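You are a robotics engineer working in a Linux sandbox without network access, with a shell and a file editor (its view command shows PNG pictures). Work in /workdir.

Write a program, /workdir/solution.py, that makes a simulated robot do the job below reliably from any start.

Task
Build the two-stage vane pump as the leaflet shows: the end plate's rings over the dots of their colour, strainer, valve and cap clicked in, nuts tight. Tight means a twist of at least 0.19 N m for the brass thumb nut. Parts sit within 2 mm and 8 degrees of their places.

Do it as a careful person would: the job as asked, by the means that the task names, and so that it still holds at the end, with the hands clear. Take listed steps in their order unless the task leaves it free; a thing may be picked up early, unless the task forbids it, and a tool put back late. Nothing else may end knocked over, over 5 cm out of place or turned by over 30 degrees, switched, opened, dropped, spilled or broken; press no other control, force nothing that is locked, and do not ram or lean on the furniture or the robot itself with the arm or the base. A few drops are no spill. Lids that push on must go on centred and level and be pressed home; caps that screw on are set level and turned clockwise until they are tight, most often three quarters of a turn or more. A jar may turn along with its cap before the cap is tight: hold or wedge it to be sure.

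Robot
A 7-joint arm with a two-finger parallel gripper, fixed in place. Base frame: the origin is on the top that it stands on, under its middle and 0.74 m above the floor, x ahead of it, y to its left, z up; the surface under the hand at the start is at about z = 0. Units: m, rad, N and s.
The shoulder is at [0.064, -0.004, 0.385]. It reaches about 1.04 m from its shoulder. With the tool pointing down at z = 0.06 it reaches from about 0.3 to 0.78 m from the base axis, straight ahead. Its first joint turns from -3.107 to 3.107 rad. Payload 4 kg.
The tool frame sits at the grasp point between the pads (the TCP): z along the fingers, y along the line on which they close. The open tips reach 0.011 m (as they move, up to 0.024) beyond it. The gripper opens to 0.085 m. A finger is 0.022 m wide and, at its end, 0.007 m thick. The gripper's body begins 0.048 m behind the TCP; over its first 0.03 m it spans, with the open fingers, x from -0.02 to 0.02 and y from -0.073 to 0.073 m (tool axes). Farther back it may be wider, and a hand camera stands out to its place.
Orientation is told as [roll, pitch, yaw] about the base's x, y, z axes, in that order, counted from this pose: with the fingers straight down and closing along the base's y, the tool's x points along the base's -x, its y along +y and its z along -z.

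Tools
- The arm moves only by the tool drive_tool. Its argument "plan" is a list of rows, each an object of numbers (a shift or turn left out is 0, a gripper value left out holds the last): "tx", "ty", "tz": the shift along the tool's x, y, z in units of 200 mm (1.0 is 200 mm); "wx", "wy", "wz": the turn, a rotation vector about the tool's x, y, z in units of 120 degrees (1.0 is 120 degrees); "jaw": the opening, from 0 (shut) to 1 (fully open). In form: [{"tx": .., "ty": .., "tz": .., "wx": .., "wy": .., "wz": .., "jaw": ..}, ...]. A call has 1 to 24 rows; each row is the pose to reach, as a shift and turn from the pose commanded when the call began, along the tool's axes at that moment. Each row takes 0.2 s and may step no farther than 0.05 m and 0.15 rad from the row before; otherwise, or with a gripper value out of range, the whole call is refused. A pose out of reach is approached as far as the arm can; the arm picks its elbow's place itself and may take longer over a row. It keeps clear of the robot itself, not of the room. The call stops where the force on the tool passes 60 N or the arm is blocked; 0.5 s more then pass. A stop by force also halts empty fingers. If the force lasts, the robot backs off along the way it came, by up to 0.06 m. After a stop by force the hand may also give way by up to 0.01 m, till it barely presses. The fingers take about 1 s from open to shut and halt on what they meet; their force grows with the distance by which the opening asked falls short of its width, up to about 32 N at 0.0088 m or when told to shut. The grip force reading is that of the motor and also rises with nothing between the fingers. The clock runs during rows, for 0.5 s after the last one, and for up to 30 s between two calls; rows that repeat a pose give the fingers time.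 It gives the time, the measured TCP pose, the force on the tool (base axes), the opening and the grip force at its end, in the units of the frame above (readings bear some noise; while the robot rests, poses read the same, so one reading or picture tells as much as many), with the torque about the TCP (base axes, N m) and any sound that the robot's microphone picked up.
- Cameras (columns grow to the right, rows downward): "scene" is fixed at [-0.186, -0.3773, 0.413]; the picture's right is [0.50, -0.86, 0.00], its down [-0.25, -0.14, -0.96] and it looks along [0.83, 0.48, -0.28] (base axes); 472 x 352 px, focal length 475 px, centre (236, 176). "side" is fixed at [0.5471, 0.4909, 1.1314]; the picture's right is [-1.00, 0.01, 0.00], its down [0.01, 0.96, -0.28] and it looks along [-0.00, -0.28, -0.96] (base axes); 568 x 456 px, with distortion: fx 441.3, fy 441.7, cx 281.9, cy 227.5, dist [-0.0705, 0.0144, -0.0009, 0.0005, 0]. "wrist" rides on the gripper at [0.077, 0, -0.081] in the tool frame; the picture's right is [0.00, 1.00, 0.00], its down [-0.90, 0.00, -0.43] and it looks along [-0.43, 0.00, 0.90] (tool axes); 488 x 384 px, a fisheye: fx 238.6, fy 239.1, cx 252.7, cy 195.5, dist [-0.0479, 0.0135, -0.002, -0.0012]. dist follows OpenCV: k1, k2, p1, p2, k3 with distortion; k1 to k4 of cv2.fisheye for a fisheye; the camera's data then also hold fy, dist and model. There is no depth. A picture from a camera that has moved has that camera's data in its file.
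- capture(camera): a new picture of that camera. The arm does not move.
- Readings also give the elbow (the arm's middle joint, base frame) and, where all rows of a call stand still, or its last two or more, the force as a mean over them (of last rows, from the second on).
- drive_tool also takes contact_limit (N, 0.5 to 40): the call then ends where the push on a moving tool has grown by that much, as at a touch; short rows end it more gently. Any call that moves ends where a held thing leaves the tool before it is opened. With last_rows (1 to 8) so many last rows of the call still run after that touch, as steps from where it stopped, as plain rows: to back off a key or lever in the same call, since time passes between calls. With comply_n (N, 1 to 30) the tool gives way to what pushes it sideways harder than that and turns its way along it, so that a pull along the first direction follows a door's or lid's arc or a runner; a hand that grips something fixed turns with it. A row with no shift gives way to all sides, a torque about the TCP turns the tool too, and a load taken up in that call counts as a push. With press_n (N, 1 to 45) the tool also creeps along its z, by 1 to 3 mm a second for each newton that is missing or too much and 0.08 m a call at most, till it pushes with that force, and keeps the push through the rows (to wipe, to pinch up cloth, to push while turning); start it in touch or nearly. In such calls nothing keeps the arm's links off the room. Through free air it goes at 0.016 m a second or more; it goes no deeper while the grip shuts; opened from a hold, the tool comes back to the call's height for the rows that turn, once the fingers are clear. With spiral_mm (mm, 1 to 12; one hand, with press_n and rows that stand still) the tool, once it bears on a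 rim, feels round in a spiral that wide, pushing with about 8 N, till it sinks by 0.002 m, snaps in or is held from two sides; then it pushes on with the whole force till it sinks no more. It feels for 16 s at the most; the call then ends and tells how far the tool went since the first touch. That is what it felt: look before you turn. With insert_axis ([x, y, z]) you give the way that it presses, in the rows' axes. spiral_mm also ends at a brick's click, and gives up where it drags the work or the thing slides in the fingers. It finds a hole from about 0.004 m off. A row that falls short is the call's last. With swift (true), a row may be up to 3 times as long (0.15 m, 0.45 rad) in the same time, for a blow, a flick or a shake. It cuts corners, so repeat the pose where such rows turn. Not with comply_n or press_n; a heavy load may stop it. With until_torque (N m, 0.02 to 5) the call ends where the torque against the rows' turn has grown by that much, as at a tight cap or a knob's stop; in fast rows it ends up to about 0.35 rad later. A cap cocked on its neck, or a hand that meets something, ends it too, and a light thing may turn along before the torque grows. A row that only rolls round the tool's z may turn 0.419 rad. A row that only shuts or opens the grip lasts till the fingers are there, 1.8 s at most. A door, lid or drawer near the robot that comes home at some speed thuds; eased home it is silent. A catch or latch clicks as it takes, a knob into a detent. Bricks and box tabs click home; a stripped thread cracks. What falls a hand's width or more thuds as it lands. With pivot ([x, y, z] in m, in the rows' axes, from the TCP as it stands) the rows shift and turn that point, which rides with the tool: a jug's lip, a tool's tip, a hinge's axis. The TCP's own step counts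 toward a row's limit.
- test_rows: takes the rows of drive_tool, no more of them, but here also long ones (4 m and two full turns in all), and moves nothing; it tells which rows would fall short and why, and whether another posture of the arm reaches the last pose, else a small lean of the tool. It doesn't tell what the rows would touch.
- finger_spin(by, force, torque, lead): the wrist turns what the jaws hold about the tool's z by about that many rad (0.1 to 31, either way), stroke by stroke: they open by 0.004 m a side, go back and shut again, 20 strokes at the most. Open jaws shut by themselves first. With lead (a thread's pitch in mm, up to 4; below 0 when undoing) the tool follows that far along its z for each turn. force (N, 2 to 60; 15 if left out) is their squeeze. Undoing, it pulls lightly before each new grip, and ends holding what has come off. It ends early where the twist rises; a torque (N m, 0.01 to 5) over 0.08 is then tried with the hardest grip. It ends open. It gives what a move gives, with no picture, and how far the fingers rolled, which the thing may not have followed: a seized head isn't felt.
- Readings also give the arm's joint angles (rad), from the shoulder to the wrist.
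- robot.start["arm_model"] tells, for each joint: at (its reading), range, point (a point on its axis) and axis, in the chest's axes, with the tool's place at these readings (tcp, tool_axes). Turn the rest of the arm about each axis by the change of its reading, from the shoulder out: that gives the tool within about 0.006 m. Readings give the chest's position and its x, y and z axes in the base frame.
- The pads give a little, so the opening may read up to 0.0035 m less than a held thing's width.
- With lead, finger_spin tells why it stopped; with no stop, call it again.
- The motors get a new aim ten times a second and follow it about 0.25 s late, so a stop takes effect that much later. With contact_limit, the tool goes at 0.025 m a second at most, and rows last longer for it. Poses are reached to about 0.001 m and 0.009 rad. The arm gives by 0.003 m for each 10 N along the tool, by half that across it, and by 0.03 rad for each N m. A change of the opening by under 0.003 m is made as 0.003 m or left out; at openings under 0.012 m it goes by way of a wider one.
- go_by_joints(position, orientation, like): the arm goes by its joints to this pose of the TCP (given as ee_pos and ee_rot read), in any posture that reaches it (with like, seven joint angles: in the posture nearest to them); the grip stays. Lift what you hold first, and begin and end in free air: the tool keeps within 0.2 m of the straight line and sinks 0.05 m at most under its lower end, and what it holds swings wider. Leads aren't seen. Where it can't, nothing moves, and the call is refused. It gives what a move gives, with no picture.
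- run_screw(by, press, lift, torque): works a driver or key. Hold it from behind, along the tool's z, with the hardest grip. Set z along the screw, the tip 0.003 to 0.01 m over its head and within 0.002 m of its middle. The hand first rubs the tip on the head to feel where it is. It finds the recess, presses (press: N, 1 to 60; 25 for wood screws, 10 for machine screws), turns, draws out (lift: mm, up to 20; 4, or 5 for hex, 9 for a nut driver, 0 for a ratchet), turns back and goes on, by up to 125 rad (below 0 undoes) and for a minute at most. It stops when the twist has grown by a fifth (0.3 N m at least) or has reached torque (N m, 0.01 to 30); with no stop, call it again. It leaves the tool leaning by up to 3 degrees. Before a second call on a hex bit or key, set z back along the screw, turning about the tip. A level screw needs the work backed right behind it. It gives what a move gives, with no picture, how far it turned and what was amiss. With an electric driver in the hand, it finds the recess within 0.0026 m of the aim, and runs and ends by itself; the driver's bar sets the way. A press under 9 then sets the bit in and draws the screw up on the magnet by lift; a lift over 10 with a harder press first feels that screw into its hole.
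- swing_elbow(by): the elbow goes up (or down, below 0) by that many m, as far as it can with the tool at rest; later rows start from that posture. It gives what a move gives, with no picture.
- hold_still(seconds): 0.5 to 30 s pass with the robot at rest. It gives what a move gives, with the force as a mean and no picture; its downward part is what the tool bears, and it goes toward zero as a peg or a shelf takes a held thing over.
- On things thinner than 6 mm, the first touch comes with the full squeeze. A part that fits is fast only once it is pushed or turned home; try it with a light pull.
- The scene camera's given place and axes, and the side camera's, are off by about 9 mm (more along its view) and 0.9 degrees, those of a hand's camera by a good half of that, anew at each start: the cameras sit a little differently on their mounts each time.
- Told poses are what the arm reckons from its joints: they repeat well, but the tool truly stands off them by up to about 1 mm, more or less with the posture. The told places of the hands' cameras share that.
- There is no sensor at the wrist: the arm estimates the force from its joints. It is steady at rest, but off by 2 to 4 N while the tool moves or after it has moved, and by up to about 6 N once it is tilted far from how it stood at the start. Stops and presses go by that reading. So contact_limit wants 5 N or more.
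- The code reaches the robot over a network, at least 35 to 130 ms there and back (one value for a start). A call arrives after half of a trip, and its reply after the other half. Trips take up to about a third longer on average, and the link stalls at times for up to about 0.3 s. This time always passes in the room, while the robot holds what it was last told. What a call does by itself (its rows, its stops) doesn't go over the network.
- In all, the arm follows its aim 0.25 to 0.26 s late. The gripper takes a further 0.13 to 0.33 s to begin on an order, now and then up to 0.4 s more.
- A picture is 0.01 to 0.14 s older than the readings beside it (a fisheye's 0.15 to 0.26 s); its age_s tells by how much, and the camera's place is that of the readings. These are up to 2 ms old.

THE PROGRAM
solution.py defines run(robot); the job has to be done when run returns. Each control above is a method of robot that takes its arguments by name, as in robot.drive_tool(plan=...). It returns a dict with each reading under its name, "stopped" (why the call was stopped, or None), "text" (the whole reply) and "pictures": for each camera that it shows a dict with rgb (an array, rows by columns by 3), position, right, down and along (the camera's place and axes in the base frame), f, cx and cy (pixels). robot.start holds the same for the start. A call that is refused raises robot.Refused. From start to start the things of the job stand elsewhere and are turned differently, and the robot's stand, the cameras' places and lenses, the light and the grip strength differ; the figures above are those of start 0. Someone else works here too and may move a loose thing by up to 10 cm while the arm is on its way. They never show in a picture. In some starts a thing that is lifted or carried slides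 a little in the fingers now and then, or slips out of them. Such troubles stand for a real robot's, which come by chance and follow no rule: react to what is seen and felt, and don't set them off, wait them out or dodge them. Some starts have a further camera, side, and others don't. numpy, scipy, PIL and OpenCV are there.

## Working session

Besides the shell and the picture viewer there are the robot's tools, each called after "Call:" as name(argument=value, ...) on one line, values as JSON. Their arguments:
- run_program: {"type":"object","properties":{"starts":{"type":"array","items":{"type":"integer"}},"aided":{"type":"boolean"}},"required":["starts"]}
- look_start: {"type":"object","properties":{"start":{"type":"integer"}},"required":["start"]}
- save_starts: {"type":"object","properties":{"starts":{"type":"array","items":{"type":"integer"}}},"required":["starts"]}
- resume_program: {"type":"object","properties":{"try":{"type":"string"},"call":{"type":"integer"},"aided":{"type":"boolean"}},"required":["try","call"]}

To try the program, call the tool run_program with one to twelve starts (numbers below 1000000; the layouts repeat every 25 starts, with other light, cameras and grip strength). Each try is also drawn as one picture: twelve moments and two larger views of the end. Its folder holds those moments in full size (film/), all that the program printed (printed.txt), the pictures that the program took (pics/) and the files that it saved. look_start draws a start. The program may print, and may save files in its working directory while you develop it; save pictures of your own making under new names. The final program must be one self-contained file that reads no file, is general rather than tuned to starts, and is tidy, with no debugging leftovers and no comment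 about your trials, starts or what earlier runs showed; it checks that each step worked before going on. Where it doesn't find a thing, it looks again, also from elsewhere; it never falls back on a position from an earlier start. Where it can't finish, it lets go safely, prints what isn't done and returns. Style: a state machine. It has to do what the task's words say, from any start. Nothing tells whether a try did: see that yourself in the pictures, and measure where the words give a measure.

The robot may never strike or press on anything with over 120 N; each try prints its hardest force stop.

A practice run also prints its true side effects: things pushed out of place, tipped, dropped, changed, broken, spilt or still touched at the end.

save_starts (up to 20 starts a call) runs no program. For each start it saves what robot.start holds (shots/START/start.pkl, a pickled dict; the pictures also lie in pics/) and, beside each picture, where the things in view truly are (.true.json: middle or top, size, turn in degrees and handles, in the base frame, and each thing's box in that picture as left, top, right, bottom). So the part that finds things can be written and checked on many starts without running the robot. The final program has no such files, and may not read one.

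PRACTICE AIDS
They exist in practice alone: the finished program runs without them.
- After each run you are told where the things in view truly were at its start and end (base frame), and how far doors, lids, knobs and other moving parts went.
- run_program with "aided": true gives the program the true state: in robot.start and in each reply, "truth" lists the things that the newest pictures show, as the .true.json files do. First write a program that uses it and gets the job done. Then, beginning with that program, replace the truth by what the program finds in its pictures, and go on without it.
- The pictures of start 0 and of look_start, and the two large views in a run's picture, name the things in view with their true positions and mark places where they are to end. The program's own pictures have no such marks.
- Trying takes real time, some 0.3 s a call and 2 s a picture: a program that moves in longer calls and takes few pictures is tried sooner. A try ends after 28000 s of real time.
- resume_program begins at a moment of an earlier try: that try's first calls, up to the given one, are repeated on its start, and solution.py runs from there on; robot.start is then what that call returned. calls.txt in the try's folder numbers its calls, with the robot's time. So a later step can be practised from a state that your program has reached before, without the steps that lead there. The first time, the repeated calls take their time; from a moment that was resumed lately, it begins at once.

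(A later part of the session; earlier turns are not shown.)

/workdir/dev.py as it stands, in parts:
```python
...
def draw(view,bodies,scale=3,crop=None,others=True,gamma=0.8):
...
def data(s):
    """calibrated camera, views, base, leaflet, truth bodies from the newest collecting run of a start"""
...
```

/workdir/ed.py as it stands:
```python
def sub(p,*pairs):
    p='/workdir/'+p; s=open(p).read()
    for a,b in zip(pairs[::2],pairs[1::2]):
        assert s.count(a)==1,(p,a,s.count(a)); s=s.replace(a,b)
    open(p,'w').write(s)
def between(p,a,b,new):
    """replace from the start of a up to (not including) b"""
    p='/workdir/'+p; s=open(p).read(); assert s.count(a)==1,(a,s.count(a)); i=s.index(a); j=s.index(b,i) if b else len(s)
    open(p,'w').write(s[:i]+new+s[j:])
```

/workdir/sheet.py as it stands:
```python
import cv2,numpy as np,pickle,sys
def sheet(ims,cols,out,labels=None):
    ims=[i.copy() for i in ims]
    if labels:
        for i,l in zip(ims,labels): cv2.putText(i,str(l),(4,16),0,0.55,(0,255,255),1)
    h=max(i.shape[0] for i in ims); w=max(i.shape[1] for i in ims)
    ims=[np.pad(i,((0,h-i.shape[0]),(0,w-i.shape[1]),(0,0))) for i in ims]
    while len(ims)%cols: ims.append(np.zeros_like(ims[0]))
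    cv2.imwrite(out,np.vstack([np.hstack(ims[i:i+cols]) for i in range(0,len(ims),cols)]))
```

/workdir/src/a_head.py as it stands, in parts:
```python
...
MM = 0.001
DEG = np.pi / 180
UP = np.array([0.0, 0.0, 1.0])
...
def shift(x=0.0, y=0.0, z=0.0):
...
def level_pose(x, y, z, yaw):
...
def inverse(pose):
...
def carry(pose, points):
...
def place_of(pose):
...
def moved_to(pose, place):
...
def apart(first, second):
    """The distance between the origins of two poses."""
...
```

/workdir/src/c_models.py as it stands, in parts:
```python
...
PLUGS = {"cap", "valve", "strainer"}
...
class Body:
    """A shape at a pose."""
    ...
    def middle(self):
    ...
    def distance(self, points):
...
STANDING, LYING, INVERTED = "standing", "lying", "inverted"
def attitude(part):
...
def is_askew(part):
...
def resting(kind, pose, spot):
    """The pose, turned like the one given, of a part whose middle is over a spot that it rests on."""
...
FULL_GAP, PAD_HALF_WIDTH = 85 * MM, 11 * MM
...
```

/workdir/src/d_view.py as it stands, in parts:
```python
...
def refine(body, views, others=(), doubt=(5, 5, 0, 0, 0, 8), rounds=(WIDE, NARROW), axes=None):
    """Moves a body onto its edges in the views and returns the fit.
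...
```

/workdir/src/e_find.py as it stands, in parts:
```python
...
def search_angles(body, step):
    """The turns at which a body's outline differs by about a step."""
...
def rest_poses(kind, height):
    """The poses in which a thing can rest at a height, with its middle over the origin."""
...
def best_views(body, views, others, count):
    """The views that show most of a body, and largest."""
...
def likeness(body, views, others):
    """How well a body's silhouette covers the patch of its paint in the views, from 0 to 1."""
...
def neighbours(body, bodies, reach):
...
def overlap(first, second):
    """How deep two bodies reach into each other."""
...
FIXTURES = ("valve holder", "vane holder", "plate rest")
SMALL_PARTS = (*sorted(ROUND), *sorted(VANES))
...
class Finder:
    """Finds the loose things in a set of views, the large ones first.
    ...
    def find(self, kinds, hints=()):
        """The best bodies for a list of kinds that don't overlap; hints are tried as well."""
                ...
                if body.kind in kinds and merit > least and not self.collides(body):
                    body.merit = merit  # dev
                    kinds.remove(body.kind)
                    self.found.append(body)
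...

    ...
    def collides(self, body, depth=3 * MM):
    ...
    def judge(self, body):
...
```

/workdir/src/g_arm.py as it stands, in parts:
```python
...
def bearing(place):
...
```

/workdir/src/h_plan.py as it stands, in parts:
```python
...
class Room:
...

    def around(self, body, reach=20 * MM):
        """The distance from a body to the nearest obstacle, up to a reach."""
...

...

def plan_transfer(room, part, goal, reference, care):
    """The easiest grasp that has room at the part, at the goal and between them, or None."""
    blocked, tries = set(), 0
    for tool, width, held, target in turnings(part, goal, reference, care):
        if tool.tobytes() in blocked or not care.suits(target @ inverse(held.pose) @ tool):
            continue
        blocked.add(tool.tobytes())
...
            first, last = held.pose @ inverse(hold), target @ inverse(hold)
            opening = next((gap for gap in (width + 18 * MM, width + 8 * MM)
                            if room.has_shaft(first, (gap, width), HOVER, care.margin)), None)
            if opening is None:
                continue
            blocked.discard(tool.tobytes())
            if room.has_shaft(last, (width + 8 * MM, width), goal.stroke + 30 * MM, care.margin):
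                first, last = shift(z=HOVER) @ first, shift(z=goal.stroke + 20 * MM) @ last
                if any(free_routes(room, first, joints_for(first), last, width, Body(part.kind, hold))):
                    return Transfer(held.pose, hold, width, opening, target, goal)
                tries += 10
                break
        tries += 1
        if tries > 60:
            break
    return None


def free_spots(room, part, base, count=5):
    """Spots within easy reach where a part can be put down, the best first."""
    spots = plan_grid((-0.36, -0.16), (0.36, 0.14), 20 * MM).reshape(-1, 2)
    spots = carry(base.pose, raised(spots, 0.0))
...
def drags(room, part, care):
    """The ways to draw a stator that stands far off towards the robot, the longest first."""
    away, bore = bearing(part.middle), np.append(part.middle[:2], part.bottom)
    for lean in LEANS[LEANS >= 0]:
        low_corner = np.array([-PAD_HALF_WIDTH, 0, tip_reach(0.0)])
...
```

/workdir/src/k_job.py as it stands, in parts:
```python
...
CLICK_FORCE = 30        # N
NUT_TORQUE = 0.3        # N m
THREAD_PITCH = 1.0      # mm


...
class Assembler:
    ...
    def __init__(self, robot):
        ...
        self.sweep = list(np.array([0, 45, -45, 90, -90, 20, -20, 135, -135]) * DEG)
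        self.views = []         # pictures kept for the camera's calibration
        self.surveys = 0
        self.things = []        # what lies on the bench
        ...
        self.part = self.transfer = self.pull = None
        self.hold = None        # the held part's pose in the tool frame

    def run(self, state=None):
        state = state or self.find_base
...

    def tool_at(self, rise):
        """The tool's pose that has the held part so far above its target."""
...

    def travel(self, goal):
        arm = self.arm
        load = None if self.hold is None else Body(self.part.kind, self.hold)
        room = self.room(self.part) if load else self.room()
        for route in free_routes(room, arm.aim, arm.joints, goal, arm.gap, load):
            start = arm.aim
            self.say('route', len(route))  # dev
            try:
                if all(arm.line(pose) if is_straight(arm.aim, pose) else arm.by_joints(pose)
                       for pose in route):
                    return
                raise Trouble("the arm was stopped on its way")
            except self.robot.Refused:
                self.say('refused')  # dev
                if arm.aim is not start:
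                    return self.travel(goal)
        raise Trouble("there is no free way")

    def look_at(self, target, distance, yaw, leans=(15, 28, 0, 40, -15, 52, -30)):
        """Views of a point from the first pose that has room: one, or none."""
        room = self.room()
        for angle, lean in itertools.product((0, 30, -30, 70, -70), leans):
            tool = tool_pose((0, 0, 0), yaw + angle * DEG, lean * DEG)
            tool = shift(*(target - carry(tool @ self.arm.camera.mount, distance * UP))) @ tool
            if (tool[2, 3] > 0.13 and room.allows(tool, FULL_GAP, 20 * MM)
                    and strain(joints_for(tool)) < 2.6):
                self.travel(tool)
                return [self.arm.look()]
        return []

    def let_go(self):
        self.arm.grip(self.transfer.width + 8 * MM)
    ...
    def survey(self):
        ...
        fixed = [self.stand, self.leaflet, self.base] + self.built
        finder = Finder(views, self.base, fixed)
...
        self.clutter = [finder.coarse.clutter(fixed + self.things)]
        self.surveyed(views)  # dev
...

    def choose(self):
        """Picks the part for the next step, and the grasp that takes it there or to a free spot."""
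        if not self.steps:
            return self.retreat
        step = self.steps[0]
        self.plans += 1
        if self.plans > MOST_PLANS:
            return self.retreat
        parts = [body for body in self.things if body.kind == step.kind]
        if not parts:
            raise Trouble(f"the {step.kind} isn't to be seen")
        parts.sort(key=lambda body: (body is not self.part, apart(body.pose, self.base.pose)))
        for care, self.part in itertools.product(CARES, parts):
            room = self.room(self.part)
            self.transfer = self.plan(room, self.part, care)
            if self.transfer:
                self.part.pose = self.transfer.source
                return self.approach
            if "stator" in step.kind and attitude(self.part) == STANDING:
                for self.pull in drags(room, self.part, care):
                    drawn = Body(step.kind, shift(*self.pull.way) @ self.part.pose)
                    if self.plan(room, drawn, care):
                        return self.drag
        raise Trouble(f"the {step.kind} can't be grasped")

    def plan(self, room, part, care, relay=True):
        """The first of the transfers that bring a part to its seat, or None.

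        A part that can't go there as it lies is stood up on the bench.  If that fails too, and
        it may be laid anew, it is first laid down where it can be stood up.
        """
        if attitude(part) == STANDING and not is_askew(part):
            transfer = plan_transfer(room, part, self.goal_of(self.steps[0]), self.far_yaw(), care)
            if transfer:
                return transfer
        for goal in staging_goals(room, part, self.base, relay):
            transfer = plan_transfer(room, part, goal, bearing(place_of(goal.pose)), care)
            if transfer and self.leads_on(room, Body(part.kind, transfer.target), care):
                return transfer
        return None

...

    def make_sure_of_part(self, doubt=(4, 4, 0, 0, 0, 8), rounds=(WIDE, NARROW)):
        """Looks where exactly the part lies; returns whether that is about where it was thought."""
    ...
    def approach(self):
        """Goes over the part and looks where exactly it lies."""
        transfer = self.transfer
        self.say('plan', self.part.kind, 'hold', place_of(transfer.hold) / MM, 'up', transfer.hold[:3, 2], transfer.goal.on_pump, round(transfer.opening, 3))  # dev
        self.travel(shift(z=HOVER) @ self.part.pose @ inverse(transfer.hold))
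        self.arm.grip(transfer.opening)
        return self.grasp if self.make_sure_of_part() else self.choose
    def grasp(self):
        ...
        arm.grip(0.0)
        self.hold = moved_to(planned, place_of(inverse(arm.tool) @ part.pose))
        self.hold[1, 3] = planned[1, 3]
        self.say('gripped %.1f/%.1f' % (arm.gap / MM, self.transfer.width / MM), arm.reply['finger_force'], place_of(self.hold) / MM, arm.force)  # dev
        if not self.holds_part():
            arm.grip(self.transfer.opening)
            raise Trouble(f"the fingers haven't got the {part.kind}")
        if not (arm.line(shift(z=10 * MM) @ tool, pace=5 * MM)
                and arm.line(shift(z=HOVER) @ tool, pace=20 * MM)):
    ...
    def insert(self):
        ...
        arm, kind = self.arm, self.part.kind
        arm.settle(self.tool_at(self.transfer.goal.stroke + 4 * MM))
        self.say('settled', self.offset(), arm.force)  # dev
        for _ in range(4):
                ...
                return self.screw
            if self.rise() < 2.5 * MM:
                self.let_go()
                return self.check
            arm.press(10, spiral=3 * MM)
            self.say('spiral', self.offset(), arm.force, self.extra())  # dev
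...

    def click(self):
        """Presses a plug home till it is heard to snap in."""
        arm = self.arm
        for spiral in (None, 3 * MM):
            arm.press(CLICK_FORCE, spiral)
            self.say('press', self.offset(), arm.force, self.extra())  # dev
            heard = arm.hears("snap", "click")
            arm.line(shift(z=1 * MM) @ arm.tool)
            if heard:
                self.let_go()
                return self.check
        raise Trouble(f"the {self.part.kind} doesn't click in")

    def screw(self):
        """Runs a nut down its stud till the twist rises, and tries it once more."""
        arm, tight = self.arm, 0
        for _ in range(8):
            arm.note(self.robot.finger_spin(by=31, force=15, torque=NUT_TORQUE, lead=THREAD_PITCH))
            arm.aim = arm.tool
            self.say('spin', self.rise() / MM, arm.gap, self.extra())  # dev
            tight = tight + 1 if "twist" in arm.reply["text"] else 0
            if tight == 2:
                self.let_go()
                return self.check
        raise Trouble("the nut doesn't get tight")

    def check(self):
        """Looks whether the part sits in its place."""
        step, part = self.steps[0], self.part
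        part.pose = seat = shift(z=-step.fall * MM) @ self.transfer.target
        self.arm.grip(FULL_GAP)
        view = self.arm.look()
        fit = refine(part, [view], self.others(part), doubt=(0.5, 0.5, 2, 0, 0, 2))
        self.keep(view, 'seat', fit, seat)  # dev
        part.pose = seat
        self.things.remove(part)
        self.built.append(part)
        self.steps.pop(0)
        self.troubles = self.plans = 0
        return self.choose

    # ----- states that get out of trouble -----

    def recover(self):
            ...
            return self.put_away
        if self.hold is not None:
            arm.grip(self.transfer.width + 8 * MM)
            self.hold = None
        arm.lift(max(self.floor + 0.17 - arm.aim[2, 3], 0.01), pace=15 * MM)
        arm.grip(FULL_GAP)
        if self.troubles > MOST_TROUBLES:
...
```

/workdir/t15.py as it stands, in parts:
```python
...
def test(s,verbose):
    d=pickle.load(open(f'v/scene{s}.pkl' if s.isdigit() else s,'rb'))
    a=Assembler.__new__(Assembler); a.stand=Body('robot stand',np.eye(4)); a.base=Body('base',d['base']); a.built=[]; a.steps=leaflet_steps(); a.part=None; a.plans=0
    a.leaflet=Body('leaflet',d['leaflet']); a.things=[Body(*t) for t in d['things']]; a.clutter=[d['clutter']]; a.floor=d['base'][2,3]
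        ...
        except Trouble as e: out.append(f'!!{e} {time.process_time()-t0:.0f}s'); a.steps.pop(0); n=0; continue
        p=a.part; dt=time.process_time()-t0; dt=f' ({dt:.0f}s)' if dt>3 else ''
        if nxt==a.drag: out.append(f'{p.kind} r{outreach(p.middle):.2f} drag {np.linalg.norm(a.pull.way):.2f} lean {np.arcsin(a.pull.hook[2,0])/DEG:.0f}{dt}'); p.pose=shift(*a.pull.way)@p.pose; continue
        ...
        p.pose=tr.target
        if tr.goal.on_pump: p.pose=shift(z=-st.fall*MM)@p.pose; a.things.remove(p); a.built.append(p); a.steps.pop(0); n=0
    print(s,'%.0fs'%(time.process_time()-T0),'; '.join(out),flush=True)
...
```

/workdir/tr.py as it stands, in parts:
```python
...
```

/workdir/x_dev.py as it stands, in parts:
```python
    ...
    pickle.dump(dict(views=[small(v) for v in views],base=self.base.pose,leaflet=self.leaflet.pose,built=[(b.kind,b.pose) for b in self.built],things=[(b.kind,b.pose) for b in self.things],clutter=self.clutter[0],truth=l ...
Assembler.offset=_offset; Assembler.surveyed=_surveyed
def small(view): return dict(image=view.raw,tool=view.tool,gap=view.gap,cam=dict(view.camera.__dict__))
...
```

```bash
cd /workdir && python3 - <<'E'
from ed import *
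J='src/k_job.py'
between(J,'    def travel(self','    def let_go','''    def travel(self, goal):
        arm = self.arm
        load = None if self.hold is None else Body(self.part.kind, self.hold)
        room = self.room(self.part) if load else self.room()
        route = next(free_routes(room, arm.aim, arm.joints, goal, arm.gap, load), None)
        if route is None:
            raise Trouble("there is no free way")
        if not all(arm.go(pose) for pose in route):
            raise Trouble("the arm was stopped on its way")

    def look_at(self, target, distance, yaw, leans=(15, 28, 0, 40, -15, 52, -30)):
        """Views of a point from the first pose that has room: one, or none."""
        room = self.room()
        for angle, lean in itertools.product((0, 30, -30, 70, -70), leans):
            tool = tool_pose((0, 0, 0), yaw + angle * DEG, lean * DEG)
            tool = shift(*(target - carry(tool @ self.arm.camera.mount, distance * UP))) @ tool
            if (tool[2, 3] > 0.09 and room.allows(tool, FULL_GAP, 20 * MM)
                    and strain(joints_for(tool)) < 2.6):
                self.travel(tool)
                return [self.arm.look()]
        return []

    def look_round(self, spot):
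        """Close views from three sides of the top of what stands at a spot."""
        points = self.room().points
        top = points[np.linalg.norm((points - spot)[:, :2], axis=1) < 30 * MM, 2].max(initial=0.0)
        return [view for angle in (-70, 0, 70)
                for view in self.look_at(np.append(spot[:2], top), 0.2, bearing(spot) + angle * DEG)]

''')
sub(J,'''        views = []
        for target in carry(''','''        views = self.look_round(self.part.middle) if self.part else []
        for target in carry(''',
'''        finder = Finder(views, self.base, fixed)
        self.things = finder.find([step.kind for step in self.steps] + list(FIXTURES), self.things)
''','''        step = self.steps[0]
        finder = Finder(views, self.base, fixed, step.kind if self.troubles else None)
        hints = self.things + [Body(step.kind, self.seat_of(step, rise))
                               for rise in np.arange(0, step.entry - step.seat, 4) if self.part]
        self.things = finder.find([step.kind for step in self.steps] + list(FIXTURES), hints)
''',
'''        parts.sort(key=lambda body: (body is not self.part, apart(body.pose, self.base.pose)))
''','''        parts.sort(key=lambda body: (body is not self.part, apart(body.pose, self.base.pose)))
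        for self.part in filter(self.is_on_guide, parts):
            rise = self.part.middle[2] - carry(self.transfer.target, self.part.shape.middle)[2]
            self.part.pose = shift(z=rise) @ self.transfer.target
            return self.check if rise < 2 * MM and self.fastened else self.approach
''',
'''    def tool_at(self, rise):''','''    def is_on_guide(self, part):
        """Whether a part that was on its way in stands over its seat."""
        if not (self.transfer and self.transfer.goal.on_pump) or attitude(part) != STANDING:
            return False
        offset = part.middle - carry(self.transfer.target, part.shape.middle)
        return np.hypot(*offset[:2]) < 3 * MM and offset[2] < self.transfer.goal.stroke

    def tool_at(self, rise):''',
'''        self.hold = moved_to(planned, place_of(inverse(arm.tool) @ part.pose))
        self.hold[1, 3] = planned[1, 3]
''','''        self.hold = moved_to(planned, place_of(inverse(arm.tool) @ part.pose))
        self.hold[1, 3] = planned[1, 3]
        self.hold = squared(part.kind, self.hold)
''',
'''        if not (arm.line(shift(z=10 * MM) @ tool, pace=5 * MM)''','''        if self.is_on_guide(part):
            return self.insert
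        if not (arm.line(shift(z=10 * MM) @ tool, pace=5 * MM)''',
'''        arm.settle(self.tool_at(self.transfer.goal.stroke + 4 * MM))
''','''        arm.heard = ""
        if self.rise() > self.transfer.goal.stroke:
            arm.settle(self.tool_at(self.transfer.goal.stroke + 4 * MM))
''',
'''            if self.rise() < 2.5 * MM:
                self.let_go()
                return self.check
''','''            if self.rise() < 2.5 * MM:
                return self.release
''')
between(J,'    def click(self','    # ----- states that get out','''    def click(self):
        """Presses a plug home till it is heard to snap in."""
        arm = self.arm
        for spiral in (None, 3 * MM):
            arm.press(CLICK_FORCE, spiral)
            self.say('press', self.offset(), arm.force, self.extra())  # dev
            arm.line(shift(z=1 * MM) @ arm.tool)
            if "snap" in arm.heard or "click" in arm.heard:
                return self.release
        raise Trouble(f"the {self.part.kind} doesn't click in")

    def screw(self):
        """Runs a nut down its stud till it twice bears the twist, then gives it the hardest grip."""
        arm, tight = self.arm, 0
        for _ in range(8):
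            bore = arm.spin(by=31, force=15, torque=NUT_TORQUE, lead=THREAD_PITCH)
            self.say('spin', round(self.rise() / MM, 1), self.extra())  # dev
            tight = tight + 1 if bore else 0
            if tight == 2:
                arm.spin(by=1.5, force=60, torque=2 * NUT_TORQUE)
                self.say('last', round(self.rise() / MM, 1), self.extra())  # dev
                return self.release
        raise Trouble("the nut doesn't get tight")

    def release(self):
        self.fastened = True
        self.let_go()
        return self.check

    def check(self):
        """Looks whether the part sits in its place, and from other sides too if that is unclear."""
        part = self.part
        seat = shift(z=-self.steps[0].fall * MM) @ self.transfer.target
        self.arm.grip(FULL_GAP)
        view = self.arm.look()
        if not self.sits(seat, [view]) and not self.sits(seat, self.look_round(place_of(seat))):
            raise Trouble(f"the {part.kind} isn't in its place")
        self.things.remove(part)
        self.built.append(part)
        self.steps.pop(0)
        self.negative(view)  # dev
        self.part = self.transfer = None
        self.troubles = self.plans = 0
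        self.fastened = False
        return self.choose

    def sits(self, seat, views):
        self.part.pose = seat
        seen, others = Body(self.part.kind, seat), self.others(self.part)
        fit = refine(seen, views, others, doubt=(0.5, 0.5, 2, 0, 0, 2))
        merit = fit.support * likeness(seen, views, others)
        self.part.pose = seen.pose; self.keep(views[0], 'seat', fit, seat, merit); self.part.pose = seat  # dev
        return merit > SEAT_MERIT and apart(seen.pose, seat) < 2.5 * MM

''')
sub(J,'''        if self.hold is not None:
            arm.grip(self.transfer.width + 8 * MM)
            self.hold = None
''','''        if self.hold is not None:
            spot = np.append((arm.tool @ self.hold)[:2, 3], self.floor)
            self.part.pose, self.hold = resting(self.part.kind, self.part.pose, spot), None
            arm.grip(self.transfer.width + 8 * MM)
''',
'NUT_TORQUE = 0.3        # N m','NUT_TORQUE = 0.24       # N m',
'THREAD_PITCH = 1.0      # mm','THREAD_PITCH = 1.0      # mm\nSEAT_MERIT = 0.05',
'''        self.hold = None        # the held part's pose in the tool frame
''','''        self.hold = None        # the held part's pose in the tool frame
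        self.fastened = False   # whether the present part was felt to go home
''',
'''            return self.check if rise < 2 * MM and self.fastened else self.approach''',
'''            needs_hand = step.kind in PLUGS | {"nut"} and not self.fastened
            return self.approach if needs_hand or rise > 2 * MM else self.check''')
sub('x_dev.py','Assembler.offset=_offset;','''def _negative(self,view):
    if not self.steps: return
    b=Body(self.steps[0].kind,self.seat_of(self.steps[0])); o=self.others(); fit=refine(b,[view],o,doubt=(0.5,0.5,2,0,0,2))
    self.say('empty',b.kind,'sup %.2f n %d merit %.2f'%(fit.support,fit.count,fit.support*likeness(b,[view],o)))
Assembler.negative=_negative; Assembler.offset=_offset;''')
E
python3 mk.py x_tab.py x_dev.py; export OMP_NUM_THREADS=1 OPENBLAS_NUM_THREADS=1; (timeout 550 python3 t33.py 8 12 14 > /tmp/a.txt 2>&1 &) ; timeout 550 python3 t33.py 18 23 1; sleep 5; cat /tmp/a.txt
```

```text
ATTR? astype
18 75s missing [] clutter 5980 plate rest 0.33; tall rotor 0.58 d3 tilt0/0 yaw-0; short vane 0.56 d1 tilt0/0 yaw-176; tall vane 0.40
23 75s missing [] clutter 6204 plate rest 0.31; tall vane 0.44 d2 tilt0/0 yaw176; spacer 0.39; tall vane 0.37 d2 tilt0/0 yaw-9; strainer 0.32 d5 tilt180/90 yaw52; short vane 0.30
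1 80s missing [] clutter 5380 plate rest 0.32; short vane 0.62 d1 tilt0/0 yaw-174; cap 0.41; tall vane 0.38 d2 tilt0/0 yaw176
8 72s missing [] clutter 5724 plate rest 0.29; tall vane 0.44 d1 tilt0/0 yaw-174; spacer 0.39
12 75s missing [] clutter 6040 plate rest 0.25; tall vane 0.41 d1 tilt0/0 yaw-174; spacer 0.33; spacer 0.32; tall vane 0.29 d3 tilt0/0 yaw-161
14 80s missing [] clutter 5882 plate rest 0.28; short vane 0.63 d1 tilt0/0 yaw-176; nut 0.63 d420 tilt0/0 yaw16
```

```bash
cd /workdir && export OMP_NUM_THREADS=1 OPENBLAS_NUM_THREADS=1; sed -i 's/a.part=None; a.plans=0$/a.part=a.transfer=None; a.plans=0/' t15.py t34.py; sed -i 's/if tr.goal.on_pump: p.pose=shift/if tr.goal.on_pump: a.transfer=None; p.pose=shift/' t15.py; (timeout 500 python3 t15.py 8 12 14 > /tmp/a.txt 2>&1 &) ; timeout 500 python3 t15.py 18 23 16; sleep 20; cat /tmp/a.txt; sed -n 1,73p dev.py | grep -n -A14 'def draw'
```

```text
18 15s tall rotor S30/30 (4s); short rotor 20/20; short stator 10/10; valve L-0/-0; valve S45/-45; strainer S-45/45; spacer -10/-10; spacer -10/-10; nut S-0/-0
23 22s tall rotor 10/10; tall stator r0.87 drag 0.24 lean 30; tall vane 10/10; short stator S-45/-45; short vane S60/60 (9s); valve L-0/-0; valve S60/-30; strainer L60/-30; strainer S-30/60; spacer -10/-10; nut S-0/0
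16 48s short rotor -10/-10; short stator r0.86 drag 0.24 lean 30; cap S-0/-15; valve S60/-30; strainer L-0/-0; strainer S38/-52; spacer -10/-10 (6s); !!the spacer can't be grasped 33s
8 37s short rotor S38/38; short stator 30/30; short vane 10/10 (4s); short vane S52/52 (26s); valve S-38/52; strainer L-0/-0; strainer S60/-30; spacer -10/-10
12 16s tall rotor S20/20 (7s); tall vane 10/10; tall vane S20/20; short stator r0.83 drag 0.15 lean 20; valve L-10/-10; valve S60/-30; strainer S60/-30; nut S10/10
14 12s short rotor S30/30; cap L-0/-0; cap S38/-52; valve L-0/-0; valve S45/-45; strainer L-0/-0; strainer S45/-45
8:def draw(view,bodies,scale=3,crop=None,others=True,gamma=0.8):
9-    im=cv2.resize((255*view.image[...,::-1]**gamma).astype(np.uint8),None,fx=scale,fy=scale,interpolation=cv2.INTER_CUBIC)
10-    allp=[]
11-    for b in bodies:
12-        P,_=view.edge_points(b,[o for o in bodies if o is not b] if others else ())
13-        if len(P)==0: continue
14-        uv=(view.project(carry(b.pose,P))+0.5)*scale-0.5; allp.append(uv)
15-        for u,v in uv: cv2.circle(im,(int(round(u)),int(round(v))),1 if scale>2.5 else 0,(255,0,255),-1)
16-    if crop is not None:
17-        c=(view.project(bodies[0].middle)*scale).astype(int); h=int(crop*scale)
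18-        im=np.pad(im,((h,h),(h,h),(0,0))); c=np.clip(c,0,np.array(im.shape[1::-1])-2*h); im=im[c[1]:c[1]+2*h,c[0]:c[0]+2*h]
19-    return im
20-def ortho(view,pose,w,h,res=0.2,z=0):
21-    X,Y=np.meshgrid(np.arange(-w/2,w/2,res),-np.arange(-h/2,h/2,res))
22-    P=carry(pose,np.stack([X,Y,X*0+z],-1)*MM); uv=view.project(P).astype('f4')
```

```bash
cd /workdir && cat > t1.py <<'E'
from dev import *
cal,sur,B,L,th=data(23); d=pickle.load(open('v/scene23.pkl','rb')); T=[Body(*t) for t in d['things']]; ims=[]
for b in [b for b in T if b.kind in('strainer','short vane')]:
    print(b.kind,b.middle,attitude(b),b.bottom)
    for v in best_views(b,cal[3:]+sur,[B],3): ims.append(draw(v,[b],5,32))
print([(t.kind,t.t['centre'],t.t['tilt']) for t in th if t.kind in('strainer','short vane')])
sheet(ims,3,'v/a.png')
E
python3 t1.py; cat > t2.py <<'E'
from t34 import *
a=setup(16,13)
sp=[b for b in a.things if b.kind=='spacer']; print([(b.middle,outreach(b.middle),apart(b.pose,a.base.pose)) for b in sp])
a=setup(16,14); a.things=[b for b in a.things if b.kind!='spacer']
for p in sp:
  room=a.room(p); goal=a.goal_of(a.steps[0])
  print([plan_transfer(room,p,goal,a.far_yaw(),c) is not None for c in CARES[:3]], sorted((round(1e3*b.distance(p.skin).min()),b.kind) for b in a.others(p)+[a.stand])[:3])
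E
python3 t2.py
```

```text
short vane [ 0.44 -0.22  0.01] standing 0.00016975963365222556
strainer [ 0.72 -0.1   0.01] inverted 0.00022362022343458063
short vane [ 0.9  -0.44  0.01] standing -0.00047320731184408794
[('short vane', [0.438, -0.223, 0.009], 0), ('strainer', [0.718, -0.097, 0.009], 90), ('short vane', [0.897, -0.442, 0.009], 0)]
[(array([0.46, 0.1 , 0.01]), np.float64(0.4152019193065027), np.float64(0.09275077336135702)), (array([ 0.31, -0.06,  0.01]), np.float64(0.2530288215211252), np.float64(0.3192592550137441))]
[False, False, False] [(0, 'base'), (35, 'tall stator'), (56, 'plate rest')]
[True, True, True] [(79, 'plate rest'), (92, 'valve holder'), (113, 'nut')]
```

View /workdir/v/a.png

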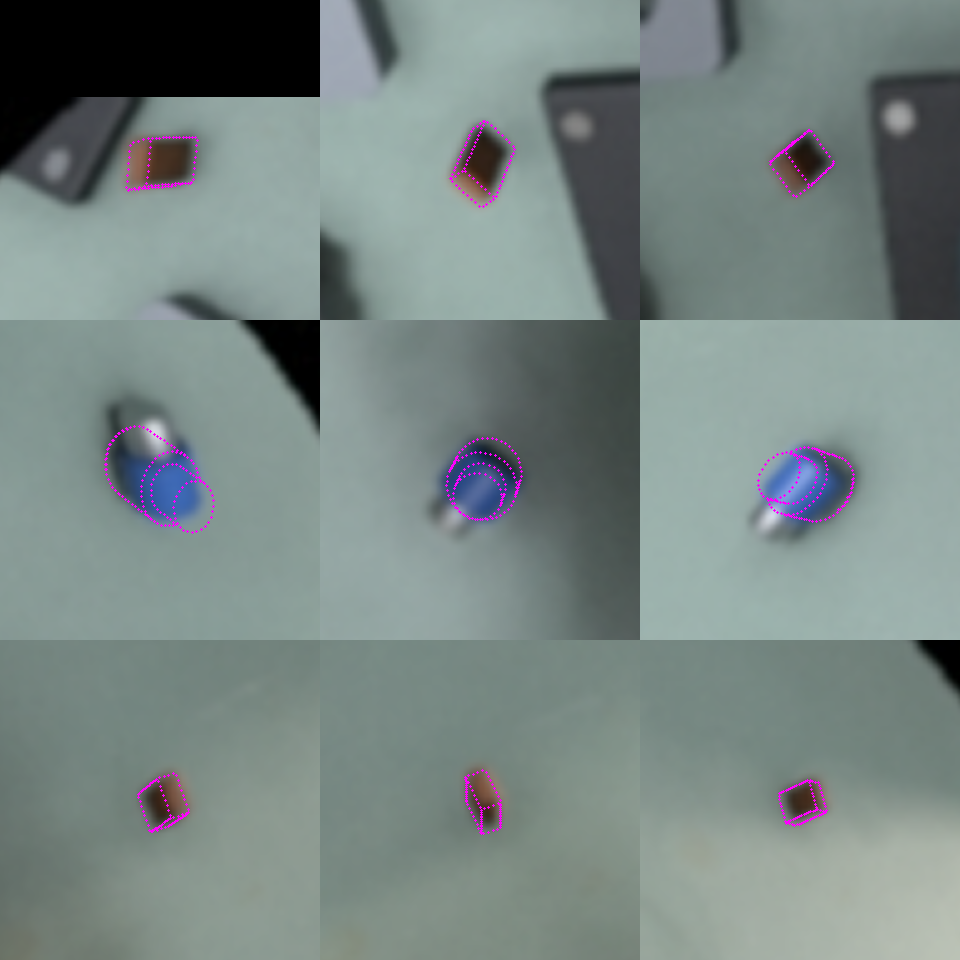

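```bash
cd /workdir && python3 - <<'E'
from ed import *
J='src/k_job.py'
between('src/h_plan.py','def plan_transfer','def free_spots','''def plan_transfer(room, part, goal, reference, care):
    """The easiest grasp that has room at the part, at the goal and between them, or None."""
    blocked, tries = set(), 0
    for tool, width, held, target in turnings(part, goal, reference, care):
        arrival = target @ inverse(held.pose) @ tool
        here, there = tool.tobytes(), (*arrival[:3, :2].round(2).flat, round(tool[2, 0], 2))
        if here in blocked or there in blocked or not care.suits(arrival):
            continue
        cramped = {here, there}
        for hold in holds(held, tool, width, target, goal, care.cover):
            first, last = held.pose @ inverse(hold), target @ inverse(hold)
            opening = next((gap for gap in (width + 18 * MM, width + 8 * MM)
                            if room.has_shaft(first, (gap, width), HOVER, care.margin)), None)
            arrives = room.has_shaft(last, (width + 8 * MM, width), goal.stroke + 30 * MM, care.margin)
            cramped -= {opening and here, arrives and there}
            if opening and arrives:
                first, last = shift(z=HOVER) @ first, shift(z=goal.stroke + 20 * MM) @ last
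                if any(free_routes(room, first, joints_for(first), last, width, Body(part.kind, hold))):
                    return Transfer(held.pose, hold, width, opening, target, goal)
                tries += 10
                break
        blocked |= cramped
        tries += not cramped
        if tries > 60:
            break
    return None


''')
between(J,'    def choose(self','    def make_sure_of_part','''    def choose(self):
        """Picks the part for the next step, and the grasp that takes it there or to a free spot."""
        self.plans += 1
        if not self.steps or self.plans > MOST_PLANS:
            return self.retreat
        kind = self.steps[0].kind
        parts = [body for body in self.things if body.kind == kind]
        if not parts:
            raise Trouble(f"the {kind} isn't to be seen")
        parts.sort(key=lambda body: (body is not self.part, apart(body.pose, self.base.pose)))
        for self.part in filter(self.is_on_guide, parts):
            rise = self.part.middle[2] - carry(self.transfer.target, self.part.shape.middle)[2]
            self.part.pose = shift(z=rise) @ self.transfer.target
            needs_hand = kind in PLUGS | {"nut"} and not self.fastened
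            return self.approach if needs_hand or rise > 2 * MM else self.check
        if not self.built and any(map(self.sets_aside, filter(self.gets_hemmed_in, self.things))):
            return self.approach
        for care, self.part in itertools.product(CARES, parts):
            room = self.room(self.part)
            self.transfer = self.plan(room, self.part, care)
            if self.transfer:
                return self.approach
            for self.pull in drags(room, self.part, care):
                if self.plan(room, Body(kind, shift(*self.pull.way) @ self.part.pose), care):
                    return self.drag
        return self.make_room

    def make_room(self):
        """Draws a part that can't be grasped nearer, or takes a neighbour out of its way."""
        part = self.part
        for self.pull in drags(self.room(part), part, CARES[0]):
            return self.drag
        near = sorted(neighbours(part, self.things, 60 * MM), key=lambda body: -overlap(body, part))
        if any(self.sets_aside(body) for body in near if body.kind not in FIXTURES):
            return self.approach
        raise Trouble(f"the {part.kind} can't be grasped")

    def gets_hemmed_in(self, part):
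        """Whether the growing stack would leave no room to grasp a part."""
        if part.kind in FIXTURES or overlap(part, self.base) < -40 * MM:
            return False
        earlier = itertools.takewhile(lambda step: step.kind != part.kind, self.steps)
        stack = [Body(step.kind, self.seat_of(step)) for step in earlier]
        room = Room([self.stand] + self.others(part) + stack, self.floor, self.clutter)
        return not self.plan(room, part, CARES[0])

    def sets_aside(self, part):
        """Plans to take a part to a free spot; returns whether there is a way."""
        room = self.room(part)
        for care in CARES:
            transfer = self.plan_staging(room, part, care)
            if transfer:
                self.part, self.transfer = part, transfer
                return True
        return False

    def plan(self, room, part, care, relay=True):
        """The first of the transfers that bring a part to its seat, or None."""
        return self.plan_seating(room, part, care) or self.plan_staging(room, part, care, relay)

    def plan_seating(self, room, part, care):
        if attitude(part) != STANDING or is_askew(part):
            return None
        step = next(step for step in self.steps if step.kind == part.kind)
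        return plan_transfer(room, part, self.goal_of(step), self.far_yaw(), care)

    def plan_staging(self, room, part, care, relay=True):
        """Stands a part on a free spot or, with a relay, lays it down where it can be stood up."""
        for goal in staging_goals(room, part, self.base, relay):
            transfer = plan_transfer(room, part, goal, bearing(place_of(goal.pose)), care)
            if transfer:
                staged = Body(part.kind, transfer.target)
                if (self.plan_seating(room, staged, care) if attitude(staged) == STANDING
                        else self.plan_staging(room, staged, care, relay=False)):
                    return transfer
        return None

''')
sub(J,'''        transfer = self.transfer
        self.say('plan',''','''        transfer = self.transfer
        if not self.is_on_guide(self.part):
            self.part.pose = transfer.source
        self.say('plan',''',
'''        step = self.steps[0]
        finder = Finder(views, self.base, fixed, step.kind if self.troubles else None)
''','''        step = self.steps[0]
        finder = Finder(views, self.base, fixed, (self.part or step).kind if self.troubles else None)
''')
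sub('src/h_plan.py','''    away, bore = bearing(part.middle), np.append(part.middle[:2], part.bottom)
''','''    if "stator" not in part.kind or attitude(part) != STANDING or is_askew(part):
        return
    away, bore = bearing(part.middle), np.append(part.middle[:2], part.bottom)
''')
sub('src/e_find.py','''                    body.merit = merit  # dev
''','''                    if merit < 0.45 and body.kind in SMALL_PARTS:
                        merit, body = max([(merit, body), *self.variants(body)], key=lambda pair: pair[0])
                    body.merit = merit  # dev
''','''    def around(self''','''    def variants(self, body):
        """A body in its other ways to rest at the same spot, each with its merit."""
        for pose in rest_poses(body.kind, body.bottom):
            for angle in search_angles(Body(body.kind, pose), 8 * MM):
                other = Body(body.kind, level_pose(*body.middle[:2], 0, angle) @ pose)
                merit = self.judge(other)
                if not self.collides(other):
                    yield merit, other

    def around(self''')
sub('t15.py','''        p=a.part; dt''','''        if nxt==a.make_room:
            out.append('ROOM')
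            try: nxt=a.make_room()
            except Trouble as e: out.append(f'!!{e} {time.process_time()-t0:.0f}s'); a.steps.pop(0); n=0; continue
        if nxt==a.approach: a.part.pose=a.transfer.source
        p=a.part; dt''','if n>4:','if n>6:')
E
python3 mk.py x_tab.py x_dev.py;  export OMP_NUM_THREADS=1 OPENBLAS_NUM_THREADS=1; (timeout 550 python3 t15.py 8 16 0 > /tmp/a.txt 2>&1 &) ; timeout 550 python3 t33.py 23 1;  timeout 300 python3 t15.py 1 23; sleep 5; cat /tmp/a.txt
```

```text
ATTR? astype
23 75s missing [] clutter 6204 plate rest 0.31; tall vane 0.45 d3 tilt0/0 yaw-5; spacer 0.39; tall vane 0.37 d2 tilt0/0 yaw-3; short vane 0.36 d2 tilt0/0 yaw18
1 75s missing [] clutter 5380 plate rest 0.32; short vane 0.62 d1 tilt0/0 yaw-174; cap 0.41; tall vane 0.40 d1 tilt0/0 yaw170
1 56s tall rotor -0/0 (19s); tall stator 20/20; tall vane S10/10; ROOM; short stator r0.87 drag 0.12 lean 30 (9s); ROOM; short vane S-0/0; short stator r0.75 drag 0.12 lean 10; cap S-0/-0 (13s); valve S-45/45; strainer L-0/-0; strainer S38/-52; nut S-10/-10; nut S-0/0
23 20s tall rotor 10/10; tall stator r0.87 drag 0.24 lean 30; tall vane 10/10; short stator S-45/-45 (8s); ROOM; !!the short vane can't be grasped 0s; valve L-0/-0; valve S60/-30; strainer L-0/-0; strainer S60/-30; spacer -10/-10; nut S-0/0
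8 85s short vane S-45/-45 (78s); short rotor S-38/-38; short stator 30/30; short vane 10/10; valve S-38/52; strainer L-0/-0; strainer S60/-30; spacer -10/-10
16 38s tall rotor -0/0 (18s); short rotor -10/-10; short stator r0.86 drag 0.24 lean 30; cap S-0/-15; valve S60/-30; strainer L-0/-0; strainer S38/-52; spacer -20/-20 (11s); spacer -10/-10
```

```bash
cd /workdir && cat > an.py <<'E'
import sys,glob,re
import numpy as np
def nums(s): return [float(x) for x in re.findall(r'-?\d+\.?\d*',s)]
for d in sorted(glob.glob(f'/workdir/runs/{sys.argv[1]}*'),key=lambda d:int(d.split('start')[1])):
    try: L=open(d+'/log.txt').read().split('\n')
    except OSError: continue
    out=[]; kind=''; last=''
    for l in L:
        m=re.match(r'(\w+) \[(\d+) (\d+)s real (\d+) cpu (\d+)\] ?(.*)',l)
        if m:
            kind=m[6]; last=m
            if m[1] in('put_away','make_room','drag','move_on'): out.append(f'{m[1]}@{m[2]}')
            continue
        m=re.match(r'\s+\[(\d+) \d+s\] (.*)',l)
        if not m:
            if l.strip(): out.append(l.strip()[:110])
            continue
        n,t=m[1],re.sub(' +',' ',m[2]); B=[nums(b) for b in re.findall(r'\[([^\]]*)\]',t)]
        if t.startswith('TROUBLE'): out.append(f'\n   !!{n} '+t[8:].replace('stopped in row','row')[:130]+';')
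        elif t.startswith('spiral'): out.append(f'spiral@{n} {kind} {B[0][2]:.0f}')
        elif t.startswith('press') and 'snap' not in t: out.append(f'nosnap@{n} {kind} {B[0]}')
        elif t.startswith('touch'): out.append(f'touch@{n} {kind} {nums(t)[0]:.1f}')
        elif t.startswith('set down') and abs(nums(t)[0])>2: out.append(f'setdown@{n} {kind} {nums(t)[0]:.1f}')
        elif t.startswith('drawn'): out.append(t[:100])
        elif t.startswith('surveyed') and ('missing []' not in t or 'inverted' in t or 'lying' in t): out.append(t[:140])
        elif t.startswith(('hover','hand','seat','empty')):
            sup=float(re.search(r'sup (\S+)',t)[1]); me=re.search(r'merit (\S+)',t); me=float(me[1]) if me else None
            if t.startswith('empty'):
                if me>0.08: out.append(f'{t}')
                continue
            big=np.abs(B[0]).max()>2.5 or np.abs(B[1]).max()>(8 if t.startswith('hover') else 4)
            tr=len(B)>2 and 3.5<np.linalg.norm(B[2])<40
            if big or tr or sup<0.35 or (me is not None and me<(0.28 if t.startswith('hover') else 0.15)): out.append(f'<{n} '+t.replace('. ',' ').replace('.]',']')+'>')
    print(d.split('_')[-1],f'{last[1]} calls {last[2]} {last[3]}s real {last[4]} left: {last[6] or "-"} |',' '.join(out)[:int(sys.argv[2]) if len(sys.argv)>2 else 1500])
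E
python3 an.py 020_start6
```

```text
start6 retreat calls 654 1104s real 909 left: cap | spiral@75 tall rotor 0 
   !!92 the arm was stopped on its way heard: thud | row 4: the held thing left the tool; the commanded pose is now the measured one; spiral@149 tall stator 2 spiral@172 tall vane -1 <178 seat tall vane sup 0.00 n 0 [0 0 0] [0 0 0] true[ 1.3 -1.5 1.4] tilt 0> <203 seat tall vane sup 0.00 n 0 [0 0 0] [0 0 0] true[-0.9 -0.7 1.5] tilt 0> spiral@220 middle plate 0 
   !!235 the short rotor didn't come up row 3: the held thing left the tool; the commanded pose is now the measured one; spiral@315 short stator 0 nosnap@413 cap [1.5, 0.8, 0.2] nosnap@415 cap [2.4, 0.9, -0.2] 
   !!416 the cap doesn't click in ; put_away@417 setdown@425 cap 5.3 <431 hover cap sup 0.52 n 189 merit 0.23 [ 1 -1.4 -0 ] [-0 -0 1.1] true[1.8 0.6 5.9] tilt 0> <441 hand cap sup 0.61 n 172 [-0.4 0.4 -3.1] [ 0 -1.8 0 ] true[1.4 0.6 2.8] tilt 0> nosnap@448 cap [-2.2, 2.1, 36.4] nosnap@450 cap [-1.8, 6.1, 36.5] 
   !!451 the cap doesn't click in stops so far: 2, the hardest at 81 N; put_away@452 <457 hand cap sup 0.71 n 153 [-0.5 0.1 0.3] [-0 -0.2 -0 ] true[2 1.3 3.7] tilt 1> setdown@459 cap -2.1 <465 hover cap sup 0.73 n 189 merit 0.66 [-3.2 -1.2 -0 ] [ 0 0 -0] true[-0.3 -1.2 0.9] tilt 0> nosnap@479 cap [-2.3, 0.8, -3.8] nosnap@481 cap [-4.0, 1.2, -3.5] 
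   !!482 the cap doesn't click in stops so far: 2, the hardest at 81 N; put_away@483 nosnap@510 cap [-4.2, 0.8, -5.6] nosnap@512 cap [-4.7, 0.7, -5.6] 
   !!513 the cap doesn't click in stops so far: 2, the hardest at 81 N; put_away@514 s
```

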